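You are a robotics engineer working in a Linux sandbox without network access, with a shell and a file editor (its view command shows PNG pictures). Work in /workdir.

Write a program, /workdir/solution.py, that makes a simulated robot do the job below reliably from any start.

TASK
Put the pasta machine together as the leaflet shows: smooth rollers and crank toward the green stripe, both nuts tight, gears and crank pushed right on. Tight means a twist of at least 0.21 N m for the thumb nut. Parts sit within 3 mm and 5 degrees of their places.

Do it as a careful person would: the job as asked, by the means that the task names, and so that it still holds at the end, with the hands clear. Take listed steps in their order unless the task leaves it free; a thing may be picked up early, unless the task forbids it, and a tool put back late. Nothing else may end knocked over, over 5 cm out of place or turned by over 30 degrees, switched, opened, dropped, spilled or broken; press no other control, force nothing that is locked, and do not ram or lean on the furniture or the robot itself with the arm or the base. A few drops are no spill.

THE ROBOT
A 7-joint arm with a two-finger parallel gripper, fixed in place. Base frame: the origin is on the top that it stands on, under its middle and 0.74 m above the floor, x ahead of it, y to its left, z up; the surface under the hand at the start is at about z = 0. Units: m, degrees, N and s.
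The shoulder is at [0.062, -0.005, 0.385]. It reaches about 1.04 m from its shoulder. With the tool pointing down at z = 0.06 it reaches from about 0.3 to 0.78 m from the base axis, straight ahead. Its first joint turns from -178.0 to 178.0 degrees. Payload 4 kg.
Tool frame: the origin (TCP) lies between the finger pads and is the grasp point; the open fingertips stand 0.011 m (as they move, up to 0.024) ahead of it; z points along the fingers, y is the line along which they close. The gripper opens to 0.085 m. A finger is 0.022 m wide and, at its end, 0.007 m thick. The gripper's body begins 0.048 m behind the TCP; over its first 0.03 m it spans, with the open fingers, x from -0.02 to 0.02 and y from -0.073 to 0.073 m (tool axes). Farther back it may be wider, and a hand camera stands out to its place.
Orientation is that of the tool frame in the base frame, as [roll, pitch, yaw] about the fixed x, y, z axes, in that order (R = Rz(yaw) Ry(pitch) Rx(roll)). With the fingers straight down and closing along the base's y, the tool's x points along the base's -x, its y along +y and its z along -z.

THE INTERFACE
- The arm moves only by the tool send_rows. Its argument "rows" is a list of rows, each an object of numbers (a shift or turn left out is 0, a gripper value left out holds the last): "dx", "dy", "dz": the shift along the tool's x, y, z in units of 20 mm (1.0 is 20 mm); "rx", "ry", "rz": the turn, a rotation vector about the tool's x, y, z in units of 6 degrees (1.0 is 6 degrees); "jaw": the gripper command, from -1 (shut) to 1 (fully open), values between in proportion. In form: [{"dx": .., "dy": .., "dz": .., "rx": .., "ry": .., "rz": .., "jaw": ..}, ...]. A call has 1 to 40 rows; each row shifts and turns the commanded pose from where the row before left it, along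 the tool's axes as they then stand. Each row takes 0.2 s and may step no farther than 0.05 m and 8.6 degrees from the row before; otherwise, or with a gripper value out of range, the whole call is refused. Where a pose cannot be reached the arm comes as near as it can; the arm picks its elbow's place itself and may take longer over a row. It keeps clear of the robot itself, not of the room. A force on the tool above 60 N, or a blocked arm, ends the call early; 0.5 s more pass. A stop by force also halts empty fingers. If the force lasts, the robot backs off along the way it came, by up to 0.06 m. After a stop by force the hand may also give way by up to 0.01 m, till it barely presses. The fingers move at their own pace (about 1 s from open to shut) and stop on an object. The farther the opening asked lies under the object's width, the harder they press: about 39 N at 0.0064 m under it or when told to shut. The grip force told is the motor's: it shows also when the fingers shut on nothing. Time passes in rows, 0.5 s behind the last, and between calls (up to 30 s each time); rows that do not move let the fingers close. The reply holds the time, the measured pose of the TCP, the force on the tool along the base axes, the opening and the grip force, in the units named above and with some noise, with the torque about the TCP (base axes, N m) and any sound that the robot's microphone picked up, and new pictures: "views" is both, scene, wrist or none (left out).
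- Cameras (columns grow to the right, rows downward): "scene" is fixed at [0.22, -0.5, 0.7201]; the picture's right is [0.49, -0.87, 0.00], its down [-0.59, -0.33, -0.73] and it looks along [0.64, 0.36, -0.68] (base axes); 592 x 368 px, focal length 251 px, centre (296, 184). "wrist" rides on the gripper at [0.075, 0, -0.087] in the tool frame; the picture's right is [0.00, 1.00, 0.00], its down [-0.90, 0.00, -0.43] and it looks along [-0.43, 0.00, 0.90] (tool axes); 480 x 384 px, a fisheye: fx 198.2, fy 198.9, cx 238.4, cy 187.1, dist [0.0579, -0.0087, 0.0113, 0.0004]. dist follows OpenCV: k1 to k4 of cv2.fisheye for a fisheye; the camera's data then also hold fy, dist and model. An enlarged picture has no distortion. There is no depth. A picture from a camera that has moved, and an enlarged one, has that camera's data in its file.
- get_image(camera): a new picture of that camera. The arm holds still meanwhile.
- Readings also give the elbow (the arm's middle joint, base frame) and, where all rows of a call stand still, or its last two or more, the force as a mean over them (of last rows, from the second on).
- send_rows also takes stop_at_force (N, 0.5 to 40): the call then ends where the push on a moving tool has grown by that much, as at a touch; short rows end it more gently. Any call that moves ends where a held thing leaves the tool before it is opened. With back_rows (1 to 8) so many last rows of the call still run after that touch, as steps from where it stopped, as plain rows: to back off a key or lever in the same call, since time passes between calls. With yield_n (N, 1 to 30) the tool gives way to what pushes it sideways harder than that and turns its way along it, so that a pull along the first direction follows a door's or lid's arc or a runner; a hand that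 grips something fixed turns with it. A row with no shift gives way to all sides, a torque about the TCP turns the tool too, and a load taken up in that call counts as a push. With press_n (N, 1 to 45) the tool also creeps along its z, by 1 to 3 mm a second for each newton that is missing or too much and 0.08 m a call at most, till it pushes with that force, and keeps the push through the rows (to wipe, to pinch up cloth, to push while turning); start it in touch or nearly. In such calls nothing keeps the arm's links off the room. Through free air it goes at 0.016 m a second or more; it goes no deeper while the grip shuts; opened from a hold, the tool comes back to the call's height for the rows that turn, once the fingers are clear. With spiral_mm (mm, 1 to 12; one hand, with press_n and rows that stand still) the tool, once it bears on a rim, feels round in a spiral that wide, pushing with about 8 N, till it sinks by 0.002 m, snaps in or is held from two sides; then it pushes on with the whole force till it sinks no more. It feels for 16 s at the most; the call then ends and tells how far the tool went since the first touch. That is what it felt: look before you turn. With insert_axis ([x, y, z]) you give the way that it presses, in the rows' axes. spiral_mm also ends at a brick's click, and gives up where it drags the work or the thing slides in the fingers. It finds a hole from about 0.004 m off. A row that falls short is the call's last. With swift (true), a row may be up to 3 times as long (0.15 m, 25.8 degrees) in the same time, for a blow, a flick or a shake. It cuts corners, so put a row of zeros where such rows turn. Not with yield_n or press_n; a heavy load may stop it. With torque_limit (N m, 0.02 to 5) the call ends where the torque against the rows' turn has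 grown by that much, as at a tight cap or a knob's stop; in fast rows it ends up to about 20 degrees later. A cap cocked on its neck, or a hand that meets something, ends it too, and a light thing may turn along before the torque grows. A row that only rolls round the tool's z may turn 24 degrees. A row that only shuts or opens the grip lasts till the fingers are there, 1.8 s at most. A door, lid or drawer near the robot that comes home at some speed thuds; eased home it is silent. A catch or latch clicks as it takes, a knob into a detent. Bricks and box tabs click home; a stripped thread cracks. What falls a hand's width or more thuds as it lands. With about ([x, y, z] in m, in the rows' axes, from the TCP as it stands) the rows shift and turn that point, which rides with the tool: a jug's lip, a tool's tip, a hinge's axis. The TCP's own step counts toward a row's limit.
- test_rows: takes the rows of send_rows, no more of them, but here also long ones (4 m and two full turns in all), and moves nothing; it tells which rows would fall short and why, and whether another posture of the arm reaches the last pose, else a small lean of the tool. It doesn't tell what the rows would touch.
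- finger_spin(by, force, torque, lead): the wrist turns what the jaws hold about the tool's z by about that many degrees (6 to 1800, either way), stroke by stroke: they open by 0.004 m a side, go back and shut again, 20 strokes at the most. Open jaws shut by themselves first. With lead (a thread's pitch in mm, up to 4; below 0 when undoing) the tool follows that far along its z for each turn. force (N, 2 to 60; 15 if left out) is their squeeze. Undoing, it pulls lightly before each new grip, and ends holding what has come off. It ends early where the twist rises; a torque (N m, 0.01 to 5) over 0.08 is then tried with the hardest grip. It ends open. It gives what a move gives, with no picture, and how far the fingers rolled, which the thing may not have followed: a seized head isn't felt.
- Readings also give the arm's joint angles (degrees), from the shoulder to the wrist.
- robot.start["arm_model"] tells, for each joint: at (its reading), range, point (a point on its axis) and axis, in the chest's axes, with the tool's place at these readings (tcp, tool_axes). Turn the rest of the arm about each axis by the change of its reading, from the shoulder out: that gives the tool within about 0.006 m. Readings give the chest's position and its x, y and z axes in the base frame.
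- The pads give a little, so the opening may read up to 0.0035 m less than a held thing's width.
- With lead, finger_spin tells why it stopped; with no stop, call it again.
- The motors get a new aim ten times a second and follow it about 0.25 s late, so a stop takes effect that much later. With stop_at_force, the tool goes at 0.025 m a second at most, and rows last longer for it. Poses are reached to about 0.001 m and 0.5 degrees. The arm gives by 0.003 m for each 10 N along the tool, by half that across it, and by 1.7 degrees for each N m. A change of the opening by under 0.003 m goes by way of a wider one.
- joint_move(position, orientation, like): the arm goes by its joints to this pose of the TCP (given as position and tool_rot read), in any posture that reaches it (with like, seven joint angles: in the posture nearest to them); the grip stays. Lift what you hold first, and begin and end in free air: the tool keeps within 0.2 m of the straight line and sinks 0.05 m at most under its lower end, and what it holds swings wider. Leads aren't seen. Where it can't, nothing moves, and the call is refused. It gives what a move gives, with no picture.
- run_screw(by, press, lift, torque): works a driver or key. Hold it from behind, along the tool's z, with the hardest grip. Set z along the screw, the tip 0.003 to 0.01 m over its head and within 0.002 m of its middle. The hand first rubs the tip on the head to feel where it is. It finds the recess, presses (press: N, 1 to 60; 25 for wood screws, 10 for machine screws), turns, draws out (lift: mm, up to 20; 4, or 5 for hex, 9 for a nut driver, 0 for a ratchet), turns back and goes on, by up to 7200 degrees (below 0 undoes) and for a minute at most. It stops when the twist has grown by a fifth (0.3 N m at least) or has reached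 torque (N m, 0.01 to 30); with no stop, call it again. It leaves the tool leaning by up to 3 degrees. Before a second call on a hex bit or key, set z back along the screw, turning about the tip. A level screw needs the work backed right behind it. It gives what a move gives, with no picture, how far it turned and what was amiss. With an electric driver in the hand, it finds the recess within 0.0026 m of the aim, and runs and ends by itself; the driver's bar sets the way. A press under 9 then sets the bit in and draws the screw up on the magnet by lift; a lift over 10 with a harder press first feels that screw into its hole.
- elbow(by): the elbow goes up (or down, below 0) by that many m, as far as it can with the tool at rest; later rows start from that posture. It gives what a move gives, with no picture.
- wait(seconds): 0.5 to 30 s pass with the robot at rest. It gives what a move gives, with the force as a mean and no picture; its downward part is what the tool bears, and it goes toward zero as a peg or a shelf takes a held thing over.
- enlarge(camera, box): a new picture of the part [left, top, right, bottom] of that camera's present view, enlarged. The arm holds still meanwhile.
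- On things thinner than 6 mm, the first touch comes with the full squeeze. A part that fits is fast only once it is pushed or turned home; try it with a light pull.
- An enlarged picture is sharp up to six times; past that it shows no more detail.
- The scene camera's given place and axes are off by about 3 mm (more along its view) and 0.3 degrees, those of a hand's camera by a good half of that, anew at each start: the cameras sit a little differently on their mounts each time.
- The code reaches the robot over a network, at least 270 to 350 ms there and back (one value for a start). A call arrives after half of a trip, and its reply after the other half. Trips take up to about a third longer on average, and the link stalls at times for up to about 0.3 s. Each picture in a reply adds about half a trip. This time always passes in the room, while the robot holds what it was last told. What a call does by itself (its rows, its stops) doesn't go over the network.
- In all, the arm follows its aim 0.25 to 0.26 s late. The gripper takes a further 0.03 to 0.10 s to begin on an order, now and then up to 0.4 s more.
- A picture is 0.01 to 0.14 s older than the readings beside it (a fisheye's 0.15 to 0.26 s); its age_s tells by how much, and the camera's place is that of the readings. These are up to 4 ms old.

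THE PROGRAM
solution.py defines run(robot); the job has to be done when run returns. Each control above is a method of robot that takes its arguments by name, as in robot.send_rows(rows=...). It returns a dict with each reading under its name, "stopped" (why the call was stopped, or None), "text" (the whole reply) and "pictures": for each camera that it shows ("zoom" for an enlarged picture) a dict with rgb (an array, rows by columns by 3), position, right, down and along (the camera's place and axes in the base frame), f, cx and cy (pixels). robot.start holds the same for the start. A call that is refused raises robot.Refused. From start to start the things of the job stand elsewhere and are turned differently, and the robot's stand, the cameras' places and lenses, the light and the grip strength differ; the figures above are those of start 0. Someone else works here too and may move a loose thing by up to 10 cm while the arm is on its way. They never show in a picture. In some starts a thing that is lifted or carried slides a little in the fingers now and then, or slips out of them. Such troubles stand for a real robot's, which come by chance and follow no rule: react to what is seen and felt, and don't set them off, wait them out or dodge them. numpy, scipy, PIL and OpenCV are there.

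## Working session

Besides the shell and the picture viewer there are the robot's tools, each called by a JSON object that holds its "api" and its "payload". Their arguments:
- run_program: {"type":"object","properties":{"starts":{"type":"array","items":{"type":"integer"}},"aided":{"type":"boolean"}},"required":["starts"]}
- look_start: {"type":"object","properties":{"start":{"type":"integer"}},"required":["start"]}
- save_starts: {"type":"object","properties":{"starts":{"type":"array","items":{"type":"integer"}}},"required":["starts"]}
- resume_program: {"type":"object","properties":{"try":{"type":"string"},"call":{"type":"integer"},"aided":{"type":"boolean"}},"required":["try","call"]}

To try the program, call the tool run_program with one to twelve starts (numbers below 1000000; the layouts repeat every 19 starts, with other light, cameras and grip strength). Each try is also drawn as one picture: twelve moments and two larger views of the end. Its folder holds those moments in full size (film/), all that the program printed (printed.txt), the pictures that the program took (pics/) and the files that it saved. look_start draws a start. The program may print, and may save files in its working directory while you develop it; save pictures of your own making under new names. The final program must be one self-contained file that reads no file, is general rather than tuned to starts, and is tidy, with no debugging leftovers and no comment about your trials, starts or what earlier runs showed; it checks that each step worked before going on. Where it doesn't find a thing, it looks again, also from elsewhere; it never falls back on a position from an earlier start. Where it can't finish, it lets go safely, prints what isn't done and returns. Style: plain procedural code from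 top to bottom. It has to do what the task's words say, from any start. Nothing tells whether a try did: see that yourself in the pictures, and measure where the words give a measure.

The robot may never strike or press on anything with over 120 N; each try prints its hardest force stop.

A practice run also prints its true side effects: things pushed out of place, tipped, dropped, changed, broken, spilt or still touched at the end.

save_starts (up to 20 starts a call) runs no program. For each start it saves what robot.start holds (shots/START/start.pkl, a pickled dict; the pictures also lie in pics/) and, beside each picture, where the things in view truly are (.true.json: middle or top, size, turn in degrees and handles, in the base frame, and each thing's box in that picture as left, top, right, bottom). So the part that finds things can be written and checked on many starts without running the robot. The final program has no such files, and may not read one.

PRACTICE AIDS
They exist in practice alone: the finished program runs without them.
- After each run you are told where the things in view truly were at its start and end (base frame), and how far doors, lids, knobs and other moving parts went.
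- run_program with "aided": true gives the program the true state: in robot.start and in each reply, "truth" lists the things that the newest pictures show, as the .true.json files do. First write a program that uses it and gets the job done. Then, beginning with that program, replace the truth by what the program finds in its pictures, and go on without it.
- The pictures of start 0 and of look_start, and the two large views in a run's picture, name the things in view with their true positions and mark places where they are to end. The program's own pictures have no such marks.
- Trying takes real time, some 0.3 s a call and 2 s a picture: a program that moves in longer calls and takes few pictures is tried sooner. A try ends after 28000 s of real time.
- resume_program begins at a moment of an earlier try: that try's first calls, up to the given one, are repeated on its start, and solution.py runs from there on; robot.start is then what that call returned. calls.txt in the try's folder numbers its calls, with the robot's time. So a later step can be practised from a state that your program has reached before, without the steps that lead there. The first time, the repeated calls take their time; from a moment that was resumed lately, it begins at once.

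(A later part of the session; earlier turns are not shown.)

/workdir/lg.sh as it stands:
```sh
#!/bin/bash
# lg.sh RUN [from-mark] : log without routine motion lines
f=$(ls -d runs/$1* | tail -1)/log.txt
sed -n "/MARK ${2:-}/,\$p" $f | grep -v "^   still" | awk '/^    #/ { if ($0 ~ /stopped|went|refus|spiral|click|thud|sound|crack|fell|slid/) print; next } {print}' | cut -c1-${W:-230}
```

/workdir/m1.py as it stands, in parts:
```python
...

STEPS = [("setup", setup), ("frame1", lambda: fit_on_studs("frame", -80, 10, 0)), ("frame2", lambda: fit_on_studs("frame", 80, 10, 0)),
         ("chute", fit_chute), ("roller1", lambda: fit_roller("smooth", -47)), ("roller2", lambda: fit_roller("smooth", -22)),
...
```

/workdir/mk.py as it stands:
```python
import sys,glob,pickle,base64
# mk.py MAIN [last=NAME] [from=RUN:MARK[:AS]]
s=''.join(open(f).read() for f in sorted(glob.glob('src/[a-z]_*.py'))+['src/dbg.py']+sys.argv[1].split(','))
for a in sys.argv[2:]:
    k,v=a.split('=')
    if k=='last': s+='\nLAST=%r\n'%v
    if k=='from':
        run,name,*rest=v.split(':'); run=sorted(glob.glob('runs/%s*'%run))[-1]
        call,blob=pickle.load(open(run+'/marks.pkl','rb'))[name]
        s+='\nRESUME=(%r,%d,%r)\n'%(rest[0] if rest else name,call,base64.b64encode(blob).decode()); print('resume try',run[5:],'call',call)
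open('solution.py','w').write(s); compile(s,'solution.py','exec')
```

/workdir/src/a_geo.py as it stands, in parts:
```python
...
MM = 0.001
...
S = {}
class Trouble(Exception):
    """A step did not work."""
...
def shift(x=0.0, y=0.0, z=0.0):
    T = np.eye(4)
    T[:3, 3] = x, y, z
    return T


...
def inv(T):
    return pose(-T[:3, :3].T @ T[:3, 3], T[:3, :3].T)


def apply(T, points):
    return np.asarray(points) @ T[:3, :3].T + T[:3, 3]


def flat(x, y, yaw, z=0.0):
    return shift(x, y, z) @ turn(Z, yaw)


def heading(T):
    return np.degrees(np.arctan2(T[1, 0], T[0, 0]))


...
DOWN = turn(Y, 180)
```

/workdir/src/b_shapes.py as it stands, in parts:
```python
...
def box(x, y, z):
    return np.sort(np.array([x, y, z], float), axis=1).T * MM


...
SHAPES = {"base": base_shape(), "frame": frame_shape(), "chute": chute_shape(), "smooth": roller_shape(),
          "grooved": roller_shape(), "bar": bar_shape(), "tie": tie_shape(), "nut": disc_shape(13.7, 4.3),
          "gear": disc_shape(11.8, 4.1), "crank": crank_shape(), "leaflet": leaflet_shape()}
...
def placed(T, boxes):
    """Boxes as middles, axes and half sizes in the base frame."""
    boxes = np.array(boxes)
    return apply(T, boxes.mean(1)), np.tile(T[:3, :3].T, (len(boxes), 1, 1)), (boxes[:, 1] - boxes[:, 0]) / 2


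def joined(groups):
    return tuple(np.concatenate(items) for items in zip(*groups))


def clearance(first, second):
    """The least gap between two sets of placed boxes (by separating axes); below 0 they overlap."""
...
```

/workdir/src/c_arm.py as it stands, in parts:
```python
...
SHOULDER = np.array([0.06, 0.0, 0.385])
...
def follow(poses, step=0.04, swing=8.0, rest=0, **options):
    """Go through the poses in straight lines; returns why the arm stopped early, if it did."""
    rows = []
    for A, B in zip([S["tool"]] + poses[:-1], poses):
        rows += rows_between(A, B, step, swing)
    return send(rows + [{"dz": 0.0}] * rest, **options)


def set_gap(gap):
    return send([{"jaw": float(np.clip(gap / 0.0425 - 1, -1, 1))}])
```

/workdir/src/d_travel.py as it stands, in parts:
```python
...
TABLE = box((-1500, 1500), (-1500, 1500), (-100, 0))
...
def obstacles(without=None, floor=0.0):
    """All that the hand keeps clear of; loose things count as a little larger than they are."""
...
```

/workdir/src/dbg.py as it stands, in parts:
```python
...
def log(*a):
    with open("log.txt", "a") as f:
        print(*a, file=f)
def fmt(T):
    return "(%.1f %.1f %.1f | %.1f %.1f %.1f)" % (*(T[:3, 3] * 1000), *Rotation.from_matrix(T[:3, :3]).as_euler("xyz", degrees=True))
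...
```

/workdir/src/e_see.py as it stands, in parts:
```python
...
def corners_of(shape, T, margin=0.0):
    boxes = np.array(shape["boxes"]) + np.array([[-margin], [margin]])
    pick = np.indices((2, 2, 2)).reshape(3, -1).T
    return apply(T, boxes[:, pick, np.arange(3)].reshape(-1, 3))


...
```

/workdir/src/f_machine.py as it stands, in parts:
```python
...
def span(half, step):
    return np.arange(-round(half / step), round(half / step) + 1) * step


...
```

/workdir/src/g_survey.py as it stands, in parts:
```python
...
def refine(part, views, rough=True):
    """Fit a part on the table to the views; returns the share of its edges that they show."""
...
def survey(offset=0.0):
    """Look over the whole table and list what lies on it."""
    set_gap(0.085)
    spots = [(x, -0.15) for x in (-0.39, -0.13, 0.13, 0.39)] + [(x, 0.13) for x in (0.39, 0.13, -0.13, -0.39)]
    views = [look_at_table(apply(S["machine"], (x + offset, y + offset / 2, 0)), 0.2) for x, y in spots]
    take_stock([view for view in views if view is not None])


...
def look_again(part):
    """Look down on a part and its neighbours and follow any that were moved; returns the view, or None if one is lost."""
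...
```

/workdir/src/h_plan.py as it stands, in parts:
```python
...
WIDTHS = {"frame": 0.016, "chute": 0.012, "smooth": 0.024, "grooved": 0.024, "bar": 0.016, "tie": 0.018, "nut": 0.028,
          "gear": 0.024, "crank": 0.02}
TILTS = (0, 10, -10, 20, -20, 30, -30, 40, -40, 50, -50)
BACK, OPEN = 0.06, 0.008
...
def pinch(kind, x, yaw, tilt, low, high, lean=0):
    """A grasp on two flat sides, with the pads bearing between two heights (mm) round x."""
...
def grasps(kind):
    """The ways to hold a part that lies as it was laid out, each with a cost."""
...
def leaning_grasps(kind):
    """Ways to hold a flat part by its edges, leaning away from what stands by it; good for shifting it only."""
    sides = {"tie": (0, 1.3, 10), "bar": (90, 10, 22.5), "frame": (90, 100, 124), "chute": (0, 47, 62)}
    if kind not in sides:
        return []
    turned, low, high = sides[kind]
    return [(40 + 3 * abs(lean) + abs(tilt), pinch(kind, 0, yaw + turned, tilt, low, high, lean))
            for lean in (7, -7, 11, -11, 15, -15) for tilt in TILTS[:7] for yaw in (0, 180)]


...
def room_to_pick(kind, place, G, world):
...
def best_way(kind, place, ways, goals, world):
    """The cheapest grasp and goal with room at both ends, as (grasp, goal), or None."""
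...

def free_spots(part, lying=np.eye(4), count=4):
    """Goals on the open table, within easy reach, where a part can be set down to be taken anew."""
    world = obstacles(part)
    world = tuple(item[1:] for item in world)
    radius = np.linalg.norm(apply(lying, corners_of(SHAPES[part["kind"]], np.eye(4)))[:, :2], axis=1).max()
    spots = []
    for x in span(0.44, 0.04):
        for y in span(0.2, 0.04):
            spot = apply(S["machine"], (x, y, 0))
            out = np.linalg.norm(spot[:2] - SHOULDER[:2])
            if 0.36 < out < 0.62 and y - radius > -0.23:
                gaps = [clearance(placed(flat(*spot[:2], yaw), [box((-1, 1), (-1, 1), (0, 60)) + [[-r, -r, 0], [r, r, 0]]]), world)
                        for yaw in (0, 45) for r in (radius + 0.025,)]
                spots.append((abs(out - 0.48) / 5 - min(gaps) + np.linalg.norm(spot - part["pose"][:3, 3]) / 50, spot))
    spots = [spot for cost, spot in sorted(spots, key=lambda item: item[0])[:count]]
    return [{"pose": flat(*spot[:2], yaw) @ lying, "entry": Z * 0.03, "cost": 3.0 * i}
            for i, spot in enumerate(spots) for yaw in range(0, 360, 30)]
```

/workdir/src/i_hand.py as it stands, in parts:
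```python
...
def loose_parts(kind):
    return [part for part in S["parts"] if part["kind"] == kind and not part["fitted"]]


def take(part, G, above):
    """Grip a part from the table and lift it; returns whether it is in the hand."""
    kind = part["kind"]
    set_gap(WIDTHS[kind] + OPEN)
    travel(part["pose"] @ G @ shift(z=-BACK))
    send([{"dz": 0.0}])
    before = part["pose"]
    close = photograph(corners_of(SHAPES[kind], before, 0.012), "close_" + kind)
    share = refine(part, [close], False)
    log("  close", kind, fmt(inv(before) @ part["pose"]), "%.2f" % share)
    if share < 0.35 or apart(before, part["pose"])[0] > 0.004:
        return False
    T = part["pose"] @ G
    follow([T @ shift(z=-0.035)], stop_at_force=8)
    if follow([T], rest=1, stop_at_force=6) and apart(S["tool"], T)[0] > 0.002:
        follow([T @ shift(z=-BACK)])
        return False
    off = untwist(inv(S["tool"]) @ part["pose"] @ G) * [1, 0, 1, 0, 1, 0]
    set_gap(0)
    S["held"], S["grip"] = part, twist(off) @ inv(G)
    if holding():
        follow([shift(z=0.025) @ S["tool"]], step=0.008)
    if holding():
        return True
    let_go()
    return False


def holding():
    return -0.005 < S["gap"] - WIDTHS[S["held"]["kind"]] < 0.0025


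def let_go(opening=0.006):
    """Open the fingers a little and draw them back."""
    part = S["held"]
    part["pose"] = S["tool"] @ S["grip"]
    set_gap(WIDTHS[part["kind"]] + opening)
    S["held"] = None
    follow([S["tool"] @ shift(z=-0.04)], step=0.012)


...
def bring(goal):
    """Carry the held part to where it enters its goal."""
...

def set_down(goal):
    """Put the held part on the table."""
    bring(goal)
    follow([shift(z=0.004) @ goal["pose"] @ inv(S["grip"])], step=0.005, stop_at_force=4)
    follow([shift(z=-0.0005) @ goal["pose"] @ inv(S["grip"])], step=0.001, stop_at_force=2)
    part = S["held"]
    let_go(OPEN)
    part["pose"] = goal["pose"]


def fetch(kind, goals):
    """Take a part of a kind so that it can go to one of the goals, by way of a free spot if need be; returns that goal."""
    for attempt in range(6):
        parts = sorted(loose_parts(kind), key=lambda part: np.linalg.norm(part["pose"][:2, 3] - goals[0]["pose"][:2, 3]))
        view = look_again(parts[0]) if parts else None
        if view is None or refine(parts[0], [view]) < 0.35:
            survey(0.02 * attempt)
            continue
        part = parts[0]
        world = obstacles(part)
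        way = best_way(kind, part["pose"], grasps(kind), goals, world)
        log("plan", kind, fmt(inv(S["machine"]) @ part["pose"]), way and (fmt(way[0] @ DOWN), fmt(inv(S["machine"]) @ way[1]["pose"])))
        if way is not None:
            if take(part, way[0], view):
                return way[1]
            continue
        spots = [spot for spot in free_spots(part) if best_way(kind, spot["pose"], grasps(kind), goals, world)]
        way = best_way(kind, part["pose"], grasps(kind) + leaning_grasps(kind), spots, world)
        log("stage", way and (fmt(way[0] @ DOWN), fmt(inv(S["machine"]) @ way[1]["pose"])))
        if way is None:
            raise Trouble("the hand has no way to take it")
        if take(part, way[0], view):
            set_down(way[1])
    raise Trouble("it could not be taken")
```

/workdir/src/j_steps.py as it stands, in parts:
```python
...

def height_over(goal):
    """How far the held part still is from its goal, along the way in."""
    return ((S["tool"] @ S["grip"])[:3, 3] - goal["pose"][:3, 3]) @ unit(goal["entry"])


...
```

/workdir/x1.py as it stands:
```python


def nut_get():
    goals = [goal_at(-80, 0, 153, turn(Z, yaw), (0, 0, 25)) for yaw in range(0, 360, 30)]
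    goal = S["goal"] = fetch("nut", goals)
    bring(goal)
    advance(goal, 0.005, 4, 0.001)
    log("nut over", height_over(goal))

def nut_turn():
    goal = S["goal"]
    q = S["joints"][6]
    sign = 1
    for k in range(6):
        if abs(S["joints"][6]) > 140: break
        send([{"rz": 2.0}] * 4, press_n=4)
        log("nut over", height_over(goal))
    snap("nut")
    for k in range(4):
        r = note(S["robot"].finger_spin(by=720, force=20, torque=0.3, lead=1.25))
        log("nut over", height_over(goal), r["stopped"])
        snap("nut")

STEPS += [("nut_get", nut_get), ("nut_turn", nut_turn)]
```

```bash
cd /workdir && grep -v still runs/011_start3/log.txt | cut -c1-200 | head -24
```

```text
    #234 t454 (80.3 -0.6 199.4 | 0.0 0.5 -89.9) F [ 0.2 -1.2 -0.2] M [-0.03 -0.01 -0.02] g21.8/0 q 20 35 37 108 -28 46 -104 4.38 times; it has an f, cx and cy of its own
== MARK tie call 234 real 170
    #235 t456 (80.2 -0.6 199.5 | -0.1 0.5 -90.0) F [ 0.1 -0.9  0.2] M [0.04 0.01 0.  ] g21.8/0 q 4 32 12 108 -9 42 -121 short: row 1
    #236 t459 (58.2 -180.3 292.9 | 0.0 -0.1 -75.3) F [-0.1  1.2 -0.3] M [-0.02 -0.02  0.02] g21.8/0 q 12 41 9 68 -6 71 -123
plan tie (39.2 -108.4 0.0 | 0.0 0.0 1.7) None
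stage ('(-0.0 -6.0 30.2 | 15.0 0.0 -0.0)', '(440.0 -120.0 0.0 | 0.0 0.0 -105.1)')
    #238 t463 (58.2 -180.3 293.0 | -0.0 -0.2 -75.3) F [-0.5 -0.1  0.2] M [-0.02 -0.01 -0.03] g25.9/0 q 12 41 9 68 -6 71 -123
    #239 t468 (40.1 -130.0 89.1 | 15.1 0.3 1.8) F [-0.4  0.4 -0.2] M [-0.02 -0.02  0.02] g25.9/0 q 5 61 -5 70 16 62 -61
    #240 t469 (40.0 -130.0 89.3 | 15.1 0.3 1.7) F [0.6 0.1 0.1] M [-0.01  0.01  0.  ] g25.9/0 q 5 61 -5 70 16 62 -61
  close tie (-0.3 0.4 0.0 | 0.0 0.0 0.1) 0.92
    #242 t471 (40.0 -122.4 62.7 | 15.1 -0.2 1.7) F [0.5 0.5 0.5] M [ 0.01 -0.01  0.01] g25.9/0 q 5 63 -5 71 16 59 -61
    #243 t474 (39.2 -113.8 30.1 | 14.7 -0.2 1.7) F [-0.6 -0.3  0.4] M [-0.   -0.03  0.01] g25.9/0 q 4 65 -4 73 16 55 -61
    #244 t475 (38.7 -115.0 33.3 | 14.5 -0.1 1.7) F [ 1.1 -0.9  6.1] M [ 0.03 -0.01 -0.01] g0.0/28 q 4 65 -4 73 16 55 -61
    #245 t477 (38.8 -114.9 33.3 | 14.6 -0.2 1.7) F [-0.5  0.1  0.6] M [0.02 0.04 0.  ] g23.6/0 q 4 65 -4 73 16 55 -61
    #246 t479 (38.0 -125.0 69.6 | 14.6 -0.1 1.7) F [-0.7  0.8  0. ] M [0.   0.01 0.  ] g23.6/0 q 5 62 -5 71 15 60 -60
    #247 t482 (114.3 -108.9 293.1 | 0.4 0.3 -0.2) F [-0.1  0.1 -0.5] M [ 0.02 -0.02 -0.02] g23.6/0 q 0 30 -12 89 7 62 -59
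plan tie (39.3 -105.2 3.1 | -0.5 0.1 1.7) None
stage None
TROUBLE Traceback (most recent call last):
  File "solution.py", line 1402, in run
    step()
    ~~~~^^
  File "solution.py", line 1388, in <lambda>
    ("tie", lambda: fit_on_studs("tie", 0, 143, 0))]
```

```bash
cd /workdir && python3 - <<'E'
s=open('src/h_plan.py').read()
s=s.replace('''    return [(40 + 3 * abs(lean) + abs(tilt), pinch(kind, 0, yaw + turned, tilt, low, high, lean))
            for lean in (7, -7, 11, -11, 15, -15) for tilt in TILTS[:7] for yaw in (0, 180)]''','''    return [(40 + 3 * abs(lean) + abs(tilt), pinch(kind, 0, yaw + turned, tilt, low, high, lean))
            for lean in (6, -6, 11, -11) for tilt in TILTS[:7] for yaw in (0, 180)]''')
a=s.index("def free_spots")
s=s[:a]+'''def free_spots(part, world, lying=np.eye(4), count=4):
    """Goals on the open table, within easy reach, where a part can be set down to be taken anew."""
    world = tuple(item[1:] for item in world)
    radius = np.linalg.norm(corners_of(SHAPES[part["kind"]], lying)[:, :2], axis=1).max()
    patch = [box((-1, 1), (-1, 1), (0, 150)) + np.array([[-1, -1, 0], [1, 1, 0]]) * (radius + 0.02)]
    spots = []
    for x in span(0.44, 0.02):
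        for y in span(0.2, 0.02):
            spot = apply(S["machine"], (x, y, 0))
            out = np.linalg.norm(spot[:2] - SHOULDER[:2])
            if 0.35 < out < 0.64 and y - radius > -0.235:
                room = max(clearance(placed(flat(*spot[:2], heading(S["machine"]) + yaw), patch), world) for yaw in (0, 45))
                spots.append((abs(out - 0.48) / 8 - room + np.linalg.norm(spot - part["pose"][:3, 3]) / 50, spot))
    chosen = []
    for cost, spot in sorted(spots, key=lambda item: item[0]):
        if len(chosen) < count and all(np.linalg.norm(spot - other) > 0.05 for other in chosen):
            chosen.append(spot)
    goals = [{"pose": flat(*spot[:2], yaw) @ lying, "entry": Z * 0.03, "cost": 4.0 * i}
             for i, spot in enumerate(chosen) for yaw in range(0, 360, 30)]
    return [goal for goal in goals if clearance(placed(goal["pose"], SHAPES[part["kind"]]["boxes"]), world) > 0.015]


def can_pick(kind, place, world):
    return any(room_to_pick(kind, place, G, world) >= 0.001 for cost, G in sorted(grasps(kind), key=lambda way: way[0]))
'''
open('src/h_plan.py','w').write(s)

s=open('src/i_hand.py').read()
a=s.index("def set_down")
s=s[:a]+'''def set_down(goal):
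    """Put the held part on the table."""
    bring(goal)
    follow([shift(z=0.004) @ goal["pose"] @ inv(S["grip"])], step=0.005, stop_at_force=4)
    follow([shift(z=-0.0005) @ goal["pose"] @ inv(S["grip"])], step=0.001, stop_at_force=2)
    part = S["held"]
    let_go(OPEN)
    part["pose"] = goal["pose"]


def in_sight(part):
    """Look at a part anew; returns whether it was seen well."""
    view = look_again(part)
    return view is not None and refine(part, [view]) > 0.35


def shift_aside(part, spots):
    """Move a part to one of the free spots; returns whether there was a way to."""
    kind = part["kind"]
    way = best_way(kind, part["pose"], grasps(kind) + leaning_grasps(kind), spots, obstacles(part))
    log("stage", kind, way and (fmt(way[0] @ DOWN), fmt(inv(S["machine"]) @ way[1]["pose"])))
    if way is not None and take(part, way[0]):
        set_down(way[1])
    return way is not None


def fetch(kind, goals):
    """Take a part of a kind so that it can go to one of the goals, by way of a free spot if need be; returns that goal."""
    awkward = []
    for attempt in range(8):
        parts = sorted(loose_parts(kind), key=lambda part: np.linalg.norm(part["pose"][:2, 3] - goals[0]["pose"][:2, 3]))
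        parts = [part for part in parts if not any(part is other for other in awkward)]
        if not parts or not in_sight(parts[0]):
            survey(0.02 * (attempt % 3))
            continue
        part, world = parts[0], obstacles(parts[0])
        way = best_way(kind, part["pose"], grasps(kind), goals, world)
        log("plan", kind, fmt(inv(S["machine"]) @ part["pose"]), way and (fmt(way[0] @ DOWN), fmt(inv(S["machine"]) @ way[1]["pose"])))
        if way is None:
            spots = [spot for spot in free_spots(part, world) if best_way(kind, spot["pose"], grasps(kind), goals, world)]
            if not shift_aside(part, spots):
                awkward.append(part)
        elif take(part, way[0]):
            return way[1]
    raise Trouble("it could not be taken")
'''
s=s.replace("def take(part, G, above):","def take(part, G):")
s=s.replace('''    if holding():
        return True
    let_go()
    return False''','''    if holding():
        return True
    let_go(0.02)
    return False''')
s=s.replace('''    part = S["held"]
    part["pose"] = S["tool"] @ S["grip"]
    set_gap(WIDTHS[part["kind"]] + opening)''','''    set_gap(WIDTHS[S["held"]["kind"]] + opening)''')
open('src/i_hand.py','w').write(s)

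s=open('src/j_steps.py').read()
s=s.replace('''def height_over''','''BUILD = [("frame", -80, 0, 10), ("frame", 80, 0, 10), ("chute", 0, 0, 10), ("smooth", 0, -47, 103), ("smooth", 0, -22, 103),
         ("grooved", 0, 22, 103), ("grooved", 0, 47, 103), ("bar", -80, 0, 120.5), ("bar", 80, 0, 120.5), ("tie", 0, 0, 143),
         ("nut", -80, 0, 153), ("nut", 80, 0, 153)]


def make_room():
    """Shift each part that the growing machine would shut in, while it can still be reached."""
    machine = joined([placed(S["machine"] @ shift(x * MM, y * MM, z * MM), SHAPES[kind]["boxes"]) for kind, x, y, z in BUILD])
    for kind in ("smooth", "grooved", "bar", "tie", "nut", "gear", "crank"):
        for part in loose_parts(kind):
            later = joined([placed(np.eye(4), [TABLE]), machine])
            if can_pick(kind, part["pose"], later) or not in_sight(part):
                continue
            later = joined([obstacles(part), machine])
            shift_aside(part, [spot for spot in free_spots(part, later) if can_pick(kind, spot["pose"], later)])


def height_over''')
open('src/j_steps.py','w').write(s)
s=open('m1.py').read()
s=s.replace('STEPS = [("setup", setup), ','STEPS = [("setup", setup), ("room", make_room), ')
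open('m1.py','w').write(s)
E
python3 mk.py m1.py,x1.py
```

```text
(no output)
```

{"api": "run_program", "payload": {"starts": [10,13], "aided": true}}

```text
start 10: the program ran to its end; ended at 359 s after 177 calls; force stops 0; side effects: none; picture: runs/012_start10/film.png
truly, at the start (base frame, m): side frame middle [0.356, 0.107, 0.062], turned 51.0 degrees; bearing bar middle [0.351, -0.009, 0.011], turned -126.0 degrees; side frame middle [0.608, 0.319, 0.062], turned 32.0 degrees; bearing bar middle [0.632, 0.391, 0.011], turned 40.0 degrees; pasta chute middle [0.199, 0.095, 0.031], turned -100.0 degrees; smooth roller middle [0.494, -0.185, 0.012], turned -48.0 degrees; roller gear middle [0.598, 0.0, 0.007], turned -95.0 degrees; smooth roller middle [0.45, -0.134, 0.012], turned -52.0 degrees; roller gear middle [0.653, 0.012, 0.007], turned -38.0 degrees; grooved roller middle [0.811, 0.343, 0.012], turned -36.0 degrees; roller gear middle [0.691, 0.055, 0.007], turned 70.0 degrees; grooved roller middle [0.833, 0.213, 0.012], turned -51.0 degrees; roller gear middle [0.743, 0.076, 0.007], turned 135.0 degrees; tie bar middle [0.601, 0.07, 0.005], turned 46.0 degrees; roller crank middle [0.709, 0.487, 0.01], turned 44.0 degrees; thumb nut middle [0.466, -0.016, 0.007], turned 13.0 degrees
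truly, at the end (base frame, m): side frame middle [0.485, 0.109, 0.072], turned 45.0 degrees; bearing bar middle [0.351, -0.009, 0.011], turned -126.0 degrees; side frame middle [0.597, 0.223, 0.072], turned -135.0 degrees; bearing bar middle [0.632, 0.391, 0.011], turned 40.0 degrees; pasta chute middle [0.199, 0.095, 0.031], turned -100.0 degrees; smooth roller middle [0.494, -0.185, 0.012], turned -48.0 degrees; roller gear middle [0.598, 0.0, 0.007], turned -95.0 degrees; smooth roller middle [0.45, -0.134, 0.012], turned -52.0 degrees; roller gear middle [0.653, 0.012, 0.007], turned -38.0 degrees; grooved roller middle [0.811, 0.343, 0.012], turned -36.0 degrees; roller gear middle [0.691, 0.055, 0.007], turned 70.0 degrees; grooved roller middle [0.833, 0.213, 0.012], turned -51.0 degrees; roller gear middle [0.743, 0.076, 0.007], turned 135.0 degrees; tie bar middle [0.601, 0.07, 0.005], turned 46.0 degrees; roller crank middle [0.709, 0.487, 0.01], turned 44.0 degrees; thumb nut middle [0.466, -0.016, 0.007], turned 13.0 degrees
TROUBLE chute Trouble('it could not be taken')

start 13: the program ran to its end; ended at 878 s after 319 calls; force stops 0; side effects: none; picture: runs/012_start13/film.png
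truly, at the start (base frame, m): side frame middle [0.624, 0.069, 0.062], turned -178.0 degrees; bearing bar middle [0.707, 0.15, 0.011], turned 176.0 degrees; side frame middle [0.271, 0.082, 0.062], turned -178.0 degrees; bearing bar middle [0.501, -0.033, 0.011], turned 113.0 degrees; pasta chute middle [0.806, -0.028, 0.031], turned -57.0 degrees; smooth roller middle [0.753, 0.311, 0.012], turned 94.0 degrees; roller gear middle [0.522, 0.314, 0.007], turned 170.0 degrees; smooth roller middle [0.716, 0.25, 0.012], turned 92.0 degrees; roller gear middle [0.588, 0.299, 0.007], turned -177.0 degrees; grooved roller middle [0.133, 0.306, 0.012], turned 90.0 degrees; roller gear middle [0.442, 0.277, 0.007], turned -179.0 degrees; grooved roller middle [0.19, 0.245, 0.012], turned 92.0 degrees; roller gear middle [0.357, 0.288, 0.007], turned 176.0 degrees; tie bar middle [0.467, 0.233, 0.005], turned 178.0 degrees; roller crank middle [0.182, 0.1, 0.01], turned 179.0 degrees; thumb nut middle [0.621, 0.17, 0.007], turned 99.0 degrees
truly, at the end (base frame, m): side frame middle [0.53, 0.115, 0.072], turned -180.0 degrees; bearing bar middle [0.37, 0.115, 0.132], turned 2.0 degrees; side frame middle [0.37, 0.115, 0.072], turned 180.0 degrees; bearing bar middle [0.53, 0.116, 0.132], turned 0.0 degrees; pasta chute middle [0.449, 0.115, 0.041], turned -180.0 degrees; smooth roller middle [0.449, 0.138, 0.115], turned 90.0 degrees; roller gear middle [0.522, 0.314, 0.007], turned 170.0 degrees; smooth roller middle [0.45, 0.162, 0.115], turned 90.0 degrees; roller gear middle [0.588, 0.299, 0.007], turned -177.0 degrees; grooved roller middle [0.451, 0.069, 0.115], turned 90.0 degrees; roller gear middle [0.442, 0.277, 0.007], turned -179.0 degrees; grooved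 roller middle [0.451, 0.093, 0.115], turned 90.0 degrees; roller gear middle [0.357, 0.288, 0.007], turned 176.0 degrees; tie bar middle [0.451, 0.115, 0.148], turned 180.0 degrees; roller crank middle [0.182, 0.1, 0.01], turned 179.0 degrees; thumb nut middle [0.53, 0.115, 0.16], turned 95.0 degrees
```

```bash
cd /workdir; W=170 ./lg.sh 012_start10 room | grep -v "^  File\|^    "; W=170 ./lg.sh 012_start13 room | sed '/nut_turn/,$d'; sed -n '/MARK nut_get/,$p' runs/012_start13/log.txt | tail -28 | cut -c1-420
```

```text
== MARK room call 46 real 72
stage tie None
== MARK frame1 call 49 real 76
plan frame (-172.9 87.8 0.0 | 0.0 0.0 5.9) ('(0.0 0.0 124.6 | 0.0 -0.0 90.0)', '(-80.0 -0.0 10.0 | 0.0 0.0 0.0)')
  close frame (0.4 -0.1 0.0 | 0.0 0.0 0.0) 0.90
  held frame (0.4 -0.0 0.4 | 0.0 -0.1 0.0) 0.52
  seat frame (-0.3 -1.0 0.1 | 0.1 0.0 -0.1)
== MARK frame2 call 67 real 108
plan frame (154.5 61.4 0.0 | 0.0 0.0 167.3) ('(0.0 0.0 124.6 | 0.0 -0.0 90.0)', '(80.0 0.0 10.0 | 0.0 0.0 0.0)')
  close frame (-0.1 0.2 0.0 | 0.0 0.0 0.0) 0.89
  held frame (-1.0 -0.0 0.5 | 0.0 -0.1 0.0) 0.63
  seat frame (0.6 -0.2 0.6 | 0.1 0.1 0.0)
== MARK chute call 88 real 153
plan chute (-292.6 190.9 0.0 | 0.0 0.0 34.7) None
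stage chute None
plan chute (-292.8 190.4 0.0 | 0.0 0.0 34.6) None
stage chute None
plan chute (-292.6 190.3 0.0 | 0.0 0.0 34.6) None
stage chute None
plan chute (-292.5 190.1 0.0 | 0.0 0.0 34.6) None
stage chute None
TROUBLE Traceback (most recent call last):
<run_path>.Trouble: it could not be taken

== MARK room call 47 real 74
stage tie None
stage crank None
== MARK frame1 call 52 real 82
plan frame (-173.6 45.5 0.0 | 0.0 0.0 1.7) ('(0.0 0.0 124.6 | 0.0 -0.0 90.0)', '(-80.0 0.0 10.0 | 0.0 0.0 0.0)')
  close frame (-0.2 0.6 0.0 | 0.0 0.0 0.1) 0.83
  held frame (0.0 -0.0 -0.4 | 0.0 0.1 0.0) 0.67
  seat frame (-0.4 0.6 -0.7 | 0.0 0.0 -0.2)
== MARK frame2 call 71 real 113
plan frame (179.5 32.5 0.0 | 0.0 0.0 1.8) ('(-0.0 -4.1 126.9 | 0.0 -20.0 90.0)', '(80.0 0.0 10.0 | 0.0 0.0 0.0)')
  close frame (-0.6 -0.8 0.0 | 0.0 0.0 -0.0) 0.89
  held frame (0.2 0.0 -0.3 | 0.0 0.1 0.0) 0.72
    #87 t180 (80.2 -4.4 136.0 | -0.0 -20.4 90.0) F [ 0.1 -1.1 -4.4] M [-0.11  0.   -0.01] g16.0/22 q 32 38 -6 118 32 40 26 stopped in row 32: FORCE
  seat frame (0.2 0.3 0.0 | 0.3 0.0 0.0)
== MARK chute call 90 real 148
plan chute (-356.3 143.4 0.0 | 0.0 0.0 123.0) ('(-14.6 0.0 73.2 | 0.0 -10.0 0.0)', '(0.0 0.0 10.0 | 0.0 0.0 0.0)')
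  close chute (0.0 0.2 0.0 | 0.0 0.0 -0.1) 0.64
  held chute (0.3 -0.0 1.2 | 0.0 -0.2 0.0) 0.58
  seat chute (0.8 0.4 0.3 | 0.1 -0.0 0.2)
== MARK roller1 call 107 real 179
plan smooth (-265.8 -135.1 0.0 | 0.0 0.0 2.4) ('(-0.0 0.0 30.3 | 0.0 -0.0 0.0)', '(0.0 -47.0 103.0 | 0.0 0.0 0.0)')
  close smooth (6.3 -2.5 0.0 | 0.0 0.0 -1.3) 0.38
plan smooth (-203.3 -136.7 0.0 | 0.0 0.0 1.2) ('(-0.0 0.0 30.3 | 0.0 -0.0 0.0)', '(0.0 -47.0 103.0 | 0.0 0.0 0.0)')
  close smooth (-0.1 0.2 0.0 | 0.0 0.0 -0.1) 0.73
  held smooth (0.4 -0.0 -0.3 | 0.0 -1.4 -0.0) 0.72
  seat smooth (0.2 0.5 0.0 | -0.0 0.0 -0.2)
== MARK roller2 call 152 real 256
plan smooth (-303.1 -195.1 0.0 | 0.0 0.0 4.7) ('(3.2 0.0 30.0 | 0.0 10.0 0.0)', '(0.0 -31.8 114.1 | -55.0 0.0 0.0)')
  close smooth (-0.1 0.3 0.0 | 0.0 0.0 0.0) 0.71
  held smooth (-0.1 -0.0 1.4 | -0.0 -1.1 -0.0) 0.81
  seat smooth (0.9 0.2 -0.4 | -0.0 0.0 -0.2)
== MARK roller3 call 171 real 288
plan grooved (259.1 -130.4 0.0 | 0.0 0.0 1.8) ('(-3.5 -3.1 31.7 | 9.1 -9.9 -1.6)', '(0.0 17.9 103.7 | 20.0 0.0 180.0)')
  close grooved (-0.3 -0.4 0.0 | 0.0 0.0 0.1) 0.78
  held grooved (-0.8 0.0 2.7 | 0.0 -0.3 0.0) 0.84
  seat grooved (0.2 0.3 0.2 | 0.1 0.0 -0.0)
== MARK roller4 call 192 real 324
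plan grooved (315.7 -192.0 0.0 | 0.0 0.0 0.1) ('(-0.0 -3.2 32.0 | 9.0 0.0 -0.0)', '(0.0 40.1 108.2 | 35.0 0.0 180.0)')
  close grooved (0.0 0.3 0.0 | 0.0 0.0 0.1) 0.66
  held grooved (-1.0 0.0 2.1 | -0.0 -0.9 -0.0) 0.79
  seat grooved (-0.4 -0.9 -1.5 | 0.1 -0.2 0.0)
== MARK bar1 call 211 real 360
plan bar (-51.4 147.8 0.0 | 0.0 0.0 113.3) ('(0.0 0.0 39.4 | 0.0 -0.0 -90.0)', '(-80.0 0.0 120.5 | 0.0 0.0 0.0)')
  close bar (0.3 0.0 0.0 | 0.0 0.0 -0.0) 0.84
  held bar (1.9 0.0 -2.2 | -0.0 5.6 0.0) 0.59
  seat bar (0.0 0.3 0.3 | 0.1 0.0 -0.2)
== MARK bar2 call 231 real 397
plan bar (-258.0 -35.7 0.0 | 0.0 0.0 175.9) ('(-0.0 -0.0 39.4 | 0.0 -0.0 90.0)', '(80.0 0.0 120.5 | 0.0 0.0 0.0)')
  close bar (-0.6 -0.3 0.0 | 0.0 0.0 0.1) 0.90
  held bar (1.0 -0.0 0.3 | -0.0 0.2 0.0) 0.77
    #248 t539 (79.3 0.5 165.8 | 0.2 0.4 89.9) F [0.2 0.6 1.4] M [-0.02  0.04 -0.02] g16.2/21 q 2 30 -23 126 24 28 46 stopped in row 7: FORCE
  seat bar (-0.8 0.1 5.8 | -0.6 0.2 -0.1)
== MARK tie call 251 real 434
plan tie (-17.4 -118.2 0.0 | 0.0 0.0 178.0) None
stage tie ('(0.0 4.3 29.2 | 11.0 -0.0 180.0)', '(-220.0 80.0 0.0 | 0.0 0.0 179.8)')
  close tie (0.6 0.3 0.0 | 0.0 0.0 0.0) 0.86
  held tie (1.0 0.0 4.7 | 0.0 -0.9 0.0) 0.61
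plan tie (-219.0 79.0 0.0 | 0.0 0.0 -179.8) ('(0.0 -0.0 26.2 | 0.0 -0.0 180.0)', '(0.0 0.0 143.0 | 0.0 0.0 180.0)')
  close tie (0.8 -0.2 0.0 | 0.0 0.0 -0.0) 0.98
  held tie (-0.3 -0.0 0.8 | -0.0 0.4 -0.0) 0.94
    #286 t610 (-0.9 -0.7 173.0 | -0.1 0.1 -0.2) F [0.2 0.1 1.4] M [ 0.01 -0.02 -0.01] g18.0/22 q 21 32 6 113 -6 35 -11 stopped in row 5: FORCE
  seat tie (1.1 0.7 3.0 | 0.1 -0.0 -0.2)
== MARK nut_get call 289 real 498
plan nut (-171.2 -55.5 0.0 | 0.0 0.0 0.0) ('(-0.0 0.0 25.6 | 0.0 -0.0 0.0)', '(-80.0 0.0 153.0 | 0.0 0.0 0.0)')
  close nut (-0.4 0.7 0.0 | 0.0 0.0 0.0) 0.73
  held nut (0.4 -0.0 0.3 | -0.0 0.4 0.0) 0.64
    #304 t642 (-79.9 0.6 186.8 | -0.3 0.2 -0.1) F [ 1.   0.7 -0.2] M [ 0.01  0.02 -0.01] g27.7/21 q 17 38 5 97 -5 45 -9 stopped in row 19: FORCE
nut over 0.007902625478629216
    #296 t625 (-172.2 -54.1 60.5 | -0.1 0.0 0.3) F [-0.1 -0.7  0.7] M [ 0.01  0.02 -0.01] g36.5/0 q 19 60 5 75 -7 45 -12
    #297 t628 (-170.7 -54.6 25.9 | 0.2 0.1 -0.1) F [ 0.1 -0.5  0.5] M [-0.04 -0.03 -0.02] g36.5/0 q 20 64 5 75 -7 42 -12
    #298 t629 (-170.9 -54.6 26.3 | 0.2 0.1 -0.1) F [0.3 0.7 0.3] M [ 0.01  0.01 -0.01] g27.7/21 q 20 64 5 75 -7 42 -12
    #299 t631 (-170.5 -54.7 49.9 | 0.2 0.1 -0.1) F [-0.4 -0.5 -0.1] M [0.01 0.02 0.  ] g27.7/22 q 20 61 6 75 -7 44 -12
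    #300 t635 (-80.3 -0.8 204.8 | 0.3 -0.1 -0.1) F [0.1 0.5 0. ] M [0.   0.02 0.  ] g27.7/22 q 18 36 6 95 -4 49 -10
    #301 t636 (-80.4 -0.8 204.9 | 0.3 -0.1 -0.1) F [ 0.2  0.1 -0.6] M [ 0.01 -0.05  0.01] g27.7/21 q 18 36 6 95 -4 49 -10
  held nut (0.4 -0.0 0.3 | -0.0 0.4 0.0) 0.64
    #303 t638 (-79.4 -0.1 203.5 | -0.4 0.2 -0.1) F [-0.2  0.3 -0.8] M [0.01 0.01 0.01] g27.7/22 q 17 36 5 96 -5 48 -9
    #304 t642 (-79.9 0.6 186.8 | -0.3 0.2 -0.1) F [ 1.   0.7 -0.2] M [ 0.01  0.02 -0.01] g27.7/21 q 17 38 5 97 -5 45 -9 stopped in row 19: FORCE
nut over 0.007902625478629216
== MARK nut_turn call 305 real 532
    #306 t645 (-79.9 0.4 186.6 | -0.3 0.2 -47.8) F [1.6 2.  4.4] M [ 0.03 -0.08 -0.03] g27.7/22 q 26 38 18 97 -16 46 -48
nut over 0.007702625478629238
    #307 t647 (-80.0 0.5 186.4 | 0.0 -0.3 -96.3) F [1.1 1.1 4.5] M [0.03 0.08 0.02] g27.7/21 q 33 41 31 97 -27 50 -86
nut over 0.007495364394838916
    #308 t649 (-79.8 0.6 186.3 | -0.0 -0.4 -144.2) F [0.7 1.3 2.4] M [-0.02 -0.04  0.03] g27.7/22 q 40 44 44 98 -37 53 -126
nut over 0.00739421990021405
    #309 t652 (-79.9 0.6 186.1 | 0.0 -0.3 167.9) F [-0.4  0.4  3.2] M [ 0.02 -0.03  0.02] g27.7/21 q 46 48 55 98 -46 59 -167
nut over 0.0071953643948388935
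    #311 t711 (-79.7 0.3 183.1 | 0.0 -0.6 167.1) F [-0.5 -0.6 -0.5] M [-0.03 -0.01 -0.02] g42.0/0 q 45 47 52 98 -44 57 -169 fingers rolled: 720.0 strokes: 5
nut over 0.004192167654706952 None
    #313 t770 (-80.0 0.2 181.3 | -0.7 -0.5 166.9) F [-0.2  0.   0. ] M [ 0.    0.03 -0.02] g42.0/0 q 46 48 52 98 -44 57 -170 fingers rolled: 720.0 strokes: 5
nut over 0.0023950872256617572 None
    #315 t838 (-79.8 -0.0 179.8 | -0.1 1.3 -64.0) F [-0.3  0.4  0.2] M [0.01 0.02 0.02] g42.0/0 q 27 39 19 98 -15 45 -65 fingers rolled: 572.0 strokes: 6 stopped: the twist at the wrist rose to the torque asked for
nut over 0.0009244444033097987 the twist at the wrist rose to the torque asked for
    #317 t877 (-79.5 -0.3 180.5 | 0.1 1.2 -62.6) F [-0.2 -1.   0. ] M [-0.01 -0.01 -0.01] g42.0/0 q 27 39 19 97 -15 46 -64 fingers rolled: 154.0 strokes: 5 stopped: it turns too hard, or the strokes slip, at about 0.29 N m
nut over 0.0016220379317680444 it turns too hard, or the strokes slip, at about 0.29 N m
== MARK end call 319 real 1015
```

```bash
cd /workdir && ls && ls src runs && wc -l src/*
```

```text
dims.py
e1.py
e2.py
e3.py
e4.py
e5.py
kin.py
lg.sh
lib.py
m1.py
mk.py
mk.sh
mont.py
pics
runs
sheet.py
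shots
show.py
solution.py
src
start0
t1.py
t2.py
t3.py
t4.py
t5.py
t6.py
t7.py
tcal.py
tcal2.py
tdet.py
tmp
tplan.py
vis.py
x1.py
xlib.py
runs:
002_start1
003_start14
004_start14
005_start1
006_start7
007_start13
007_start2
007_start6
008_start0
008_start10
008_start13
008_start17
008_start3
008_start5
009_start3
010_start3
011_start3
012_start10
012_start13

src:
a_geo.py
b_shapes.py
c_arm.py
d_travel.py
dbg.py
e_see.py
f_machine.py
g_survey.py
h_plan.py
i_hand.py
j_steps.py
   78 src/a_geo.py
  192 src/b_shapes.py
   75 src/c_arm.py
  110 src/d_travel.py
   50 src/dbg.py
  207 src/e_see.py
  105 src/f_machine.py
  262 src/g_survey.py
  138 src/h_plan.py
  114 src/i_hand.py
   75 src/j_steps.py
 1406 total
```

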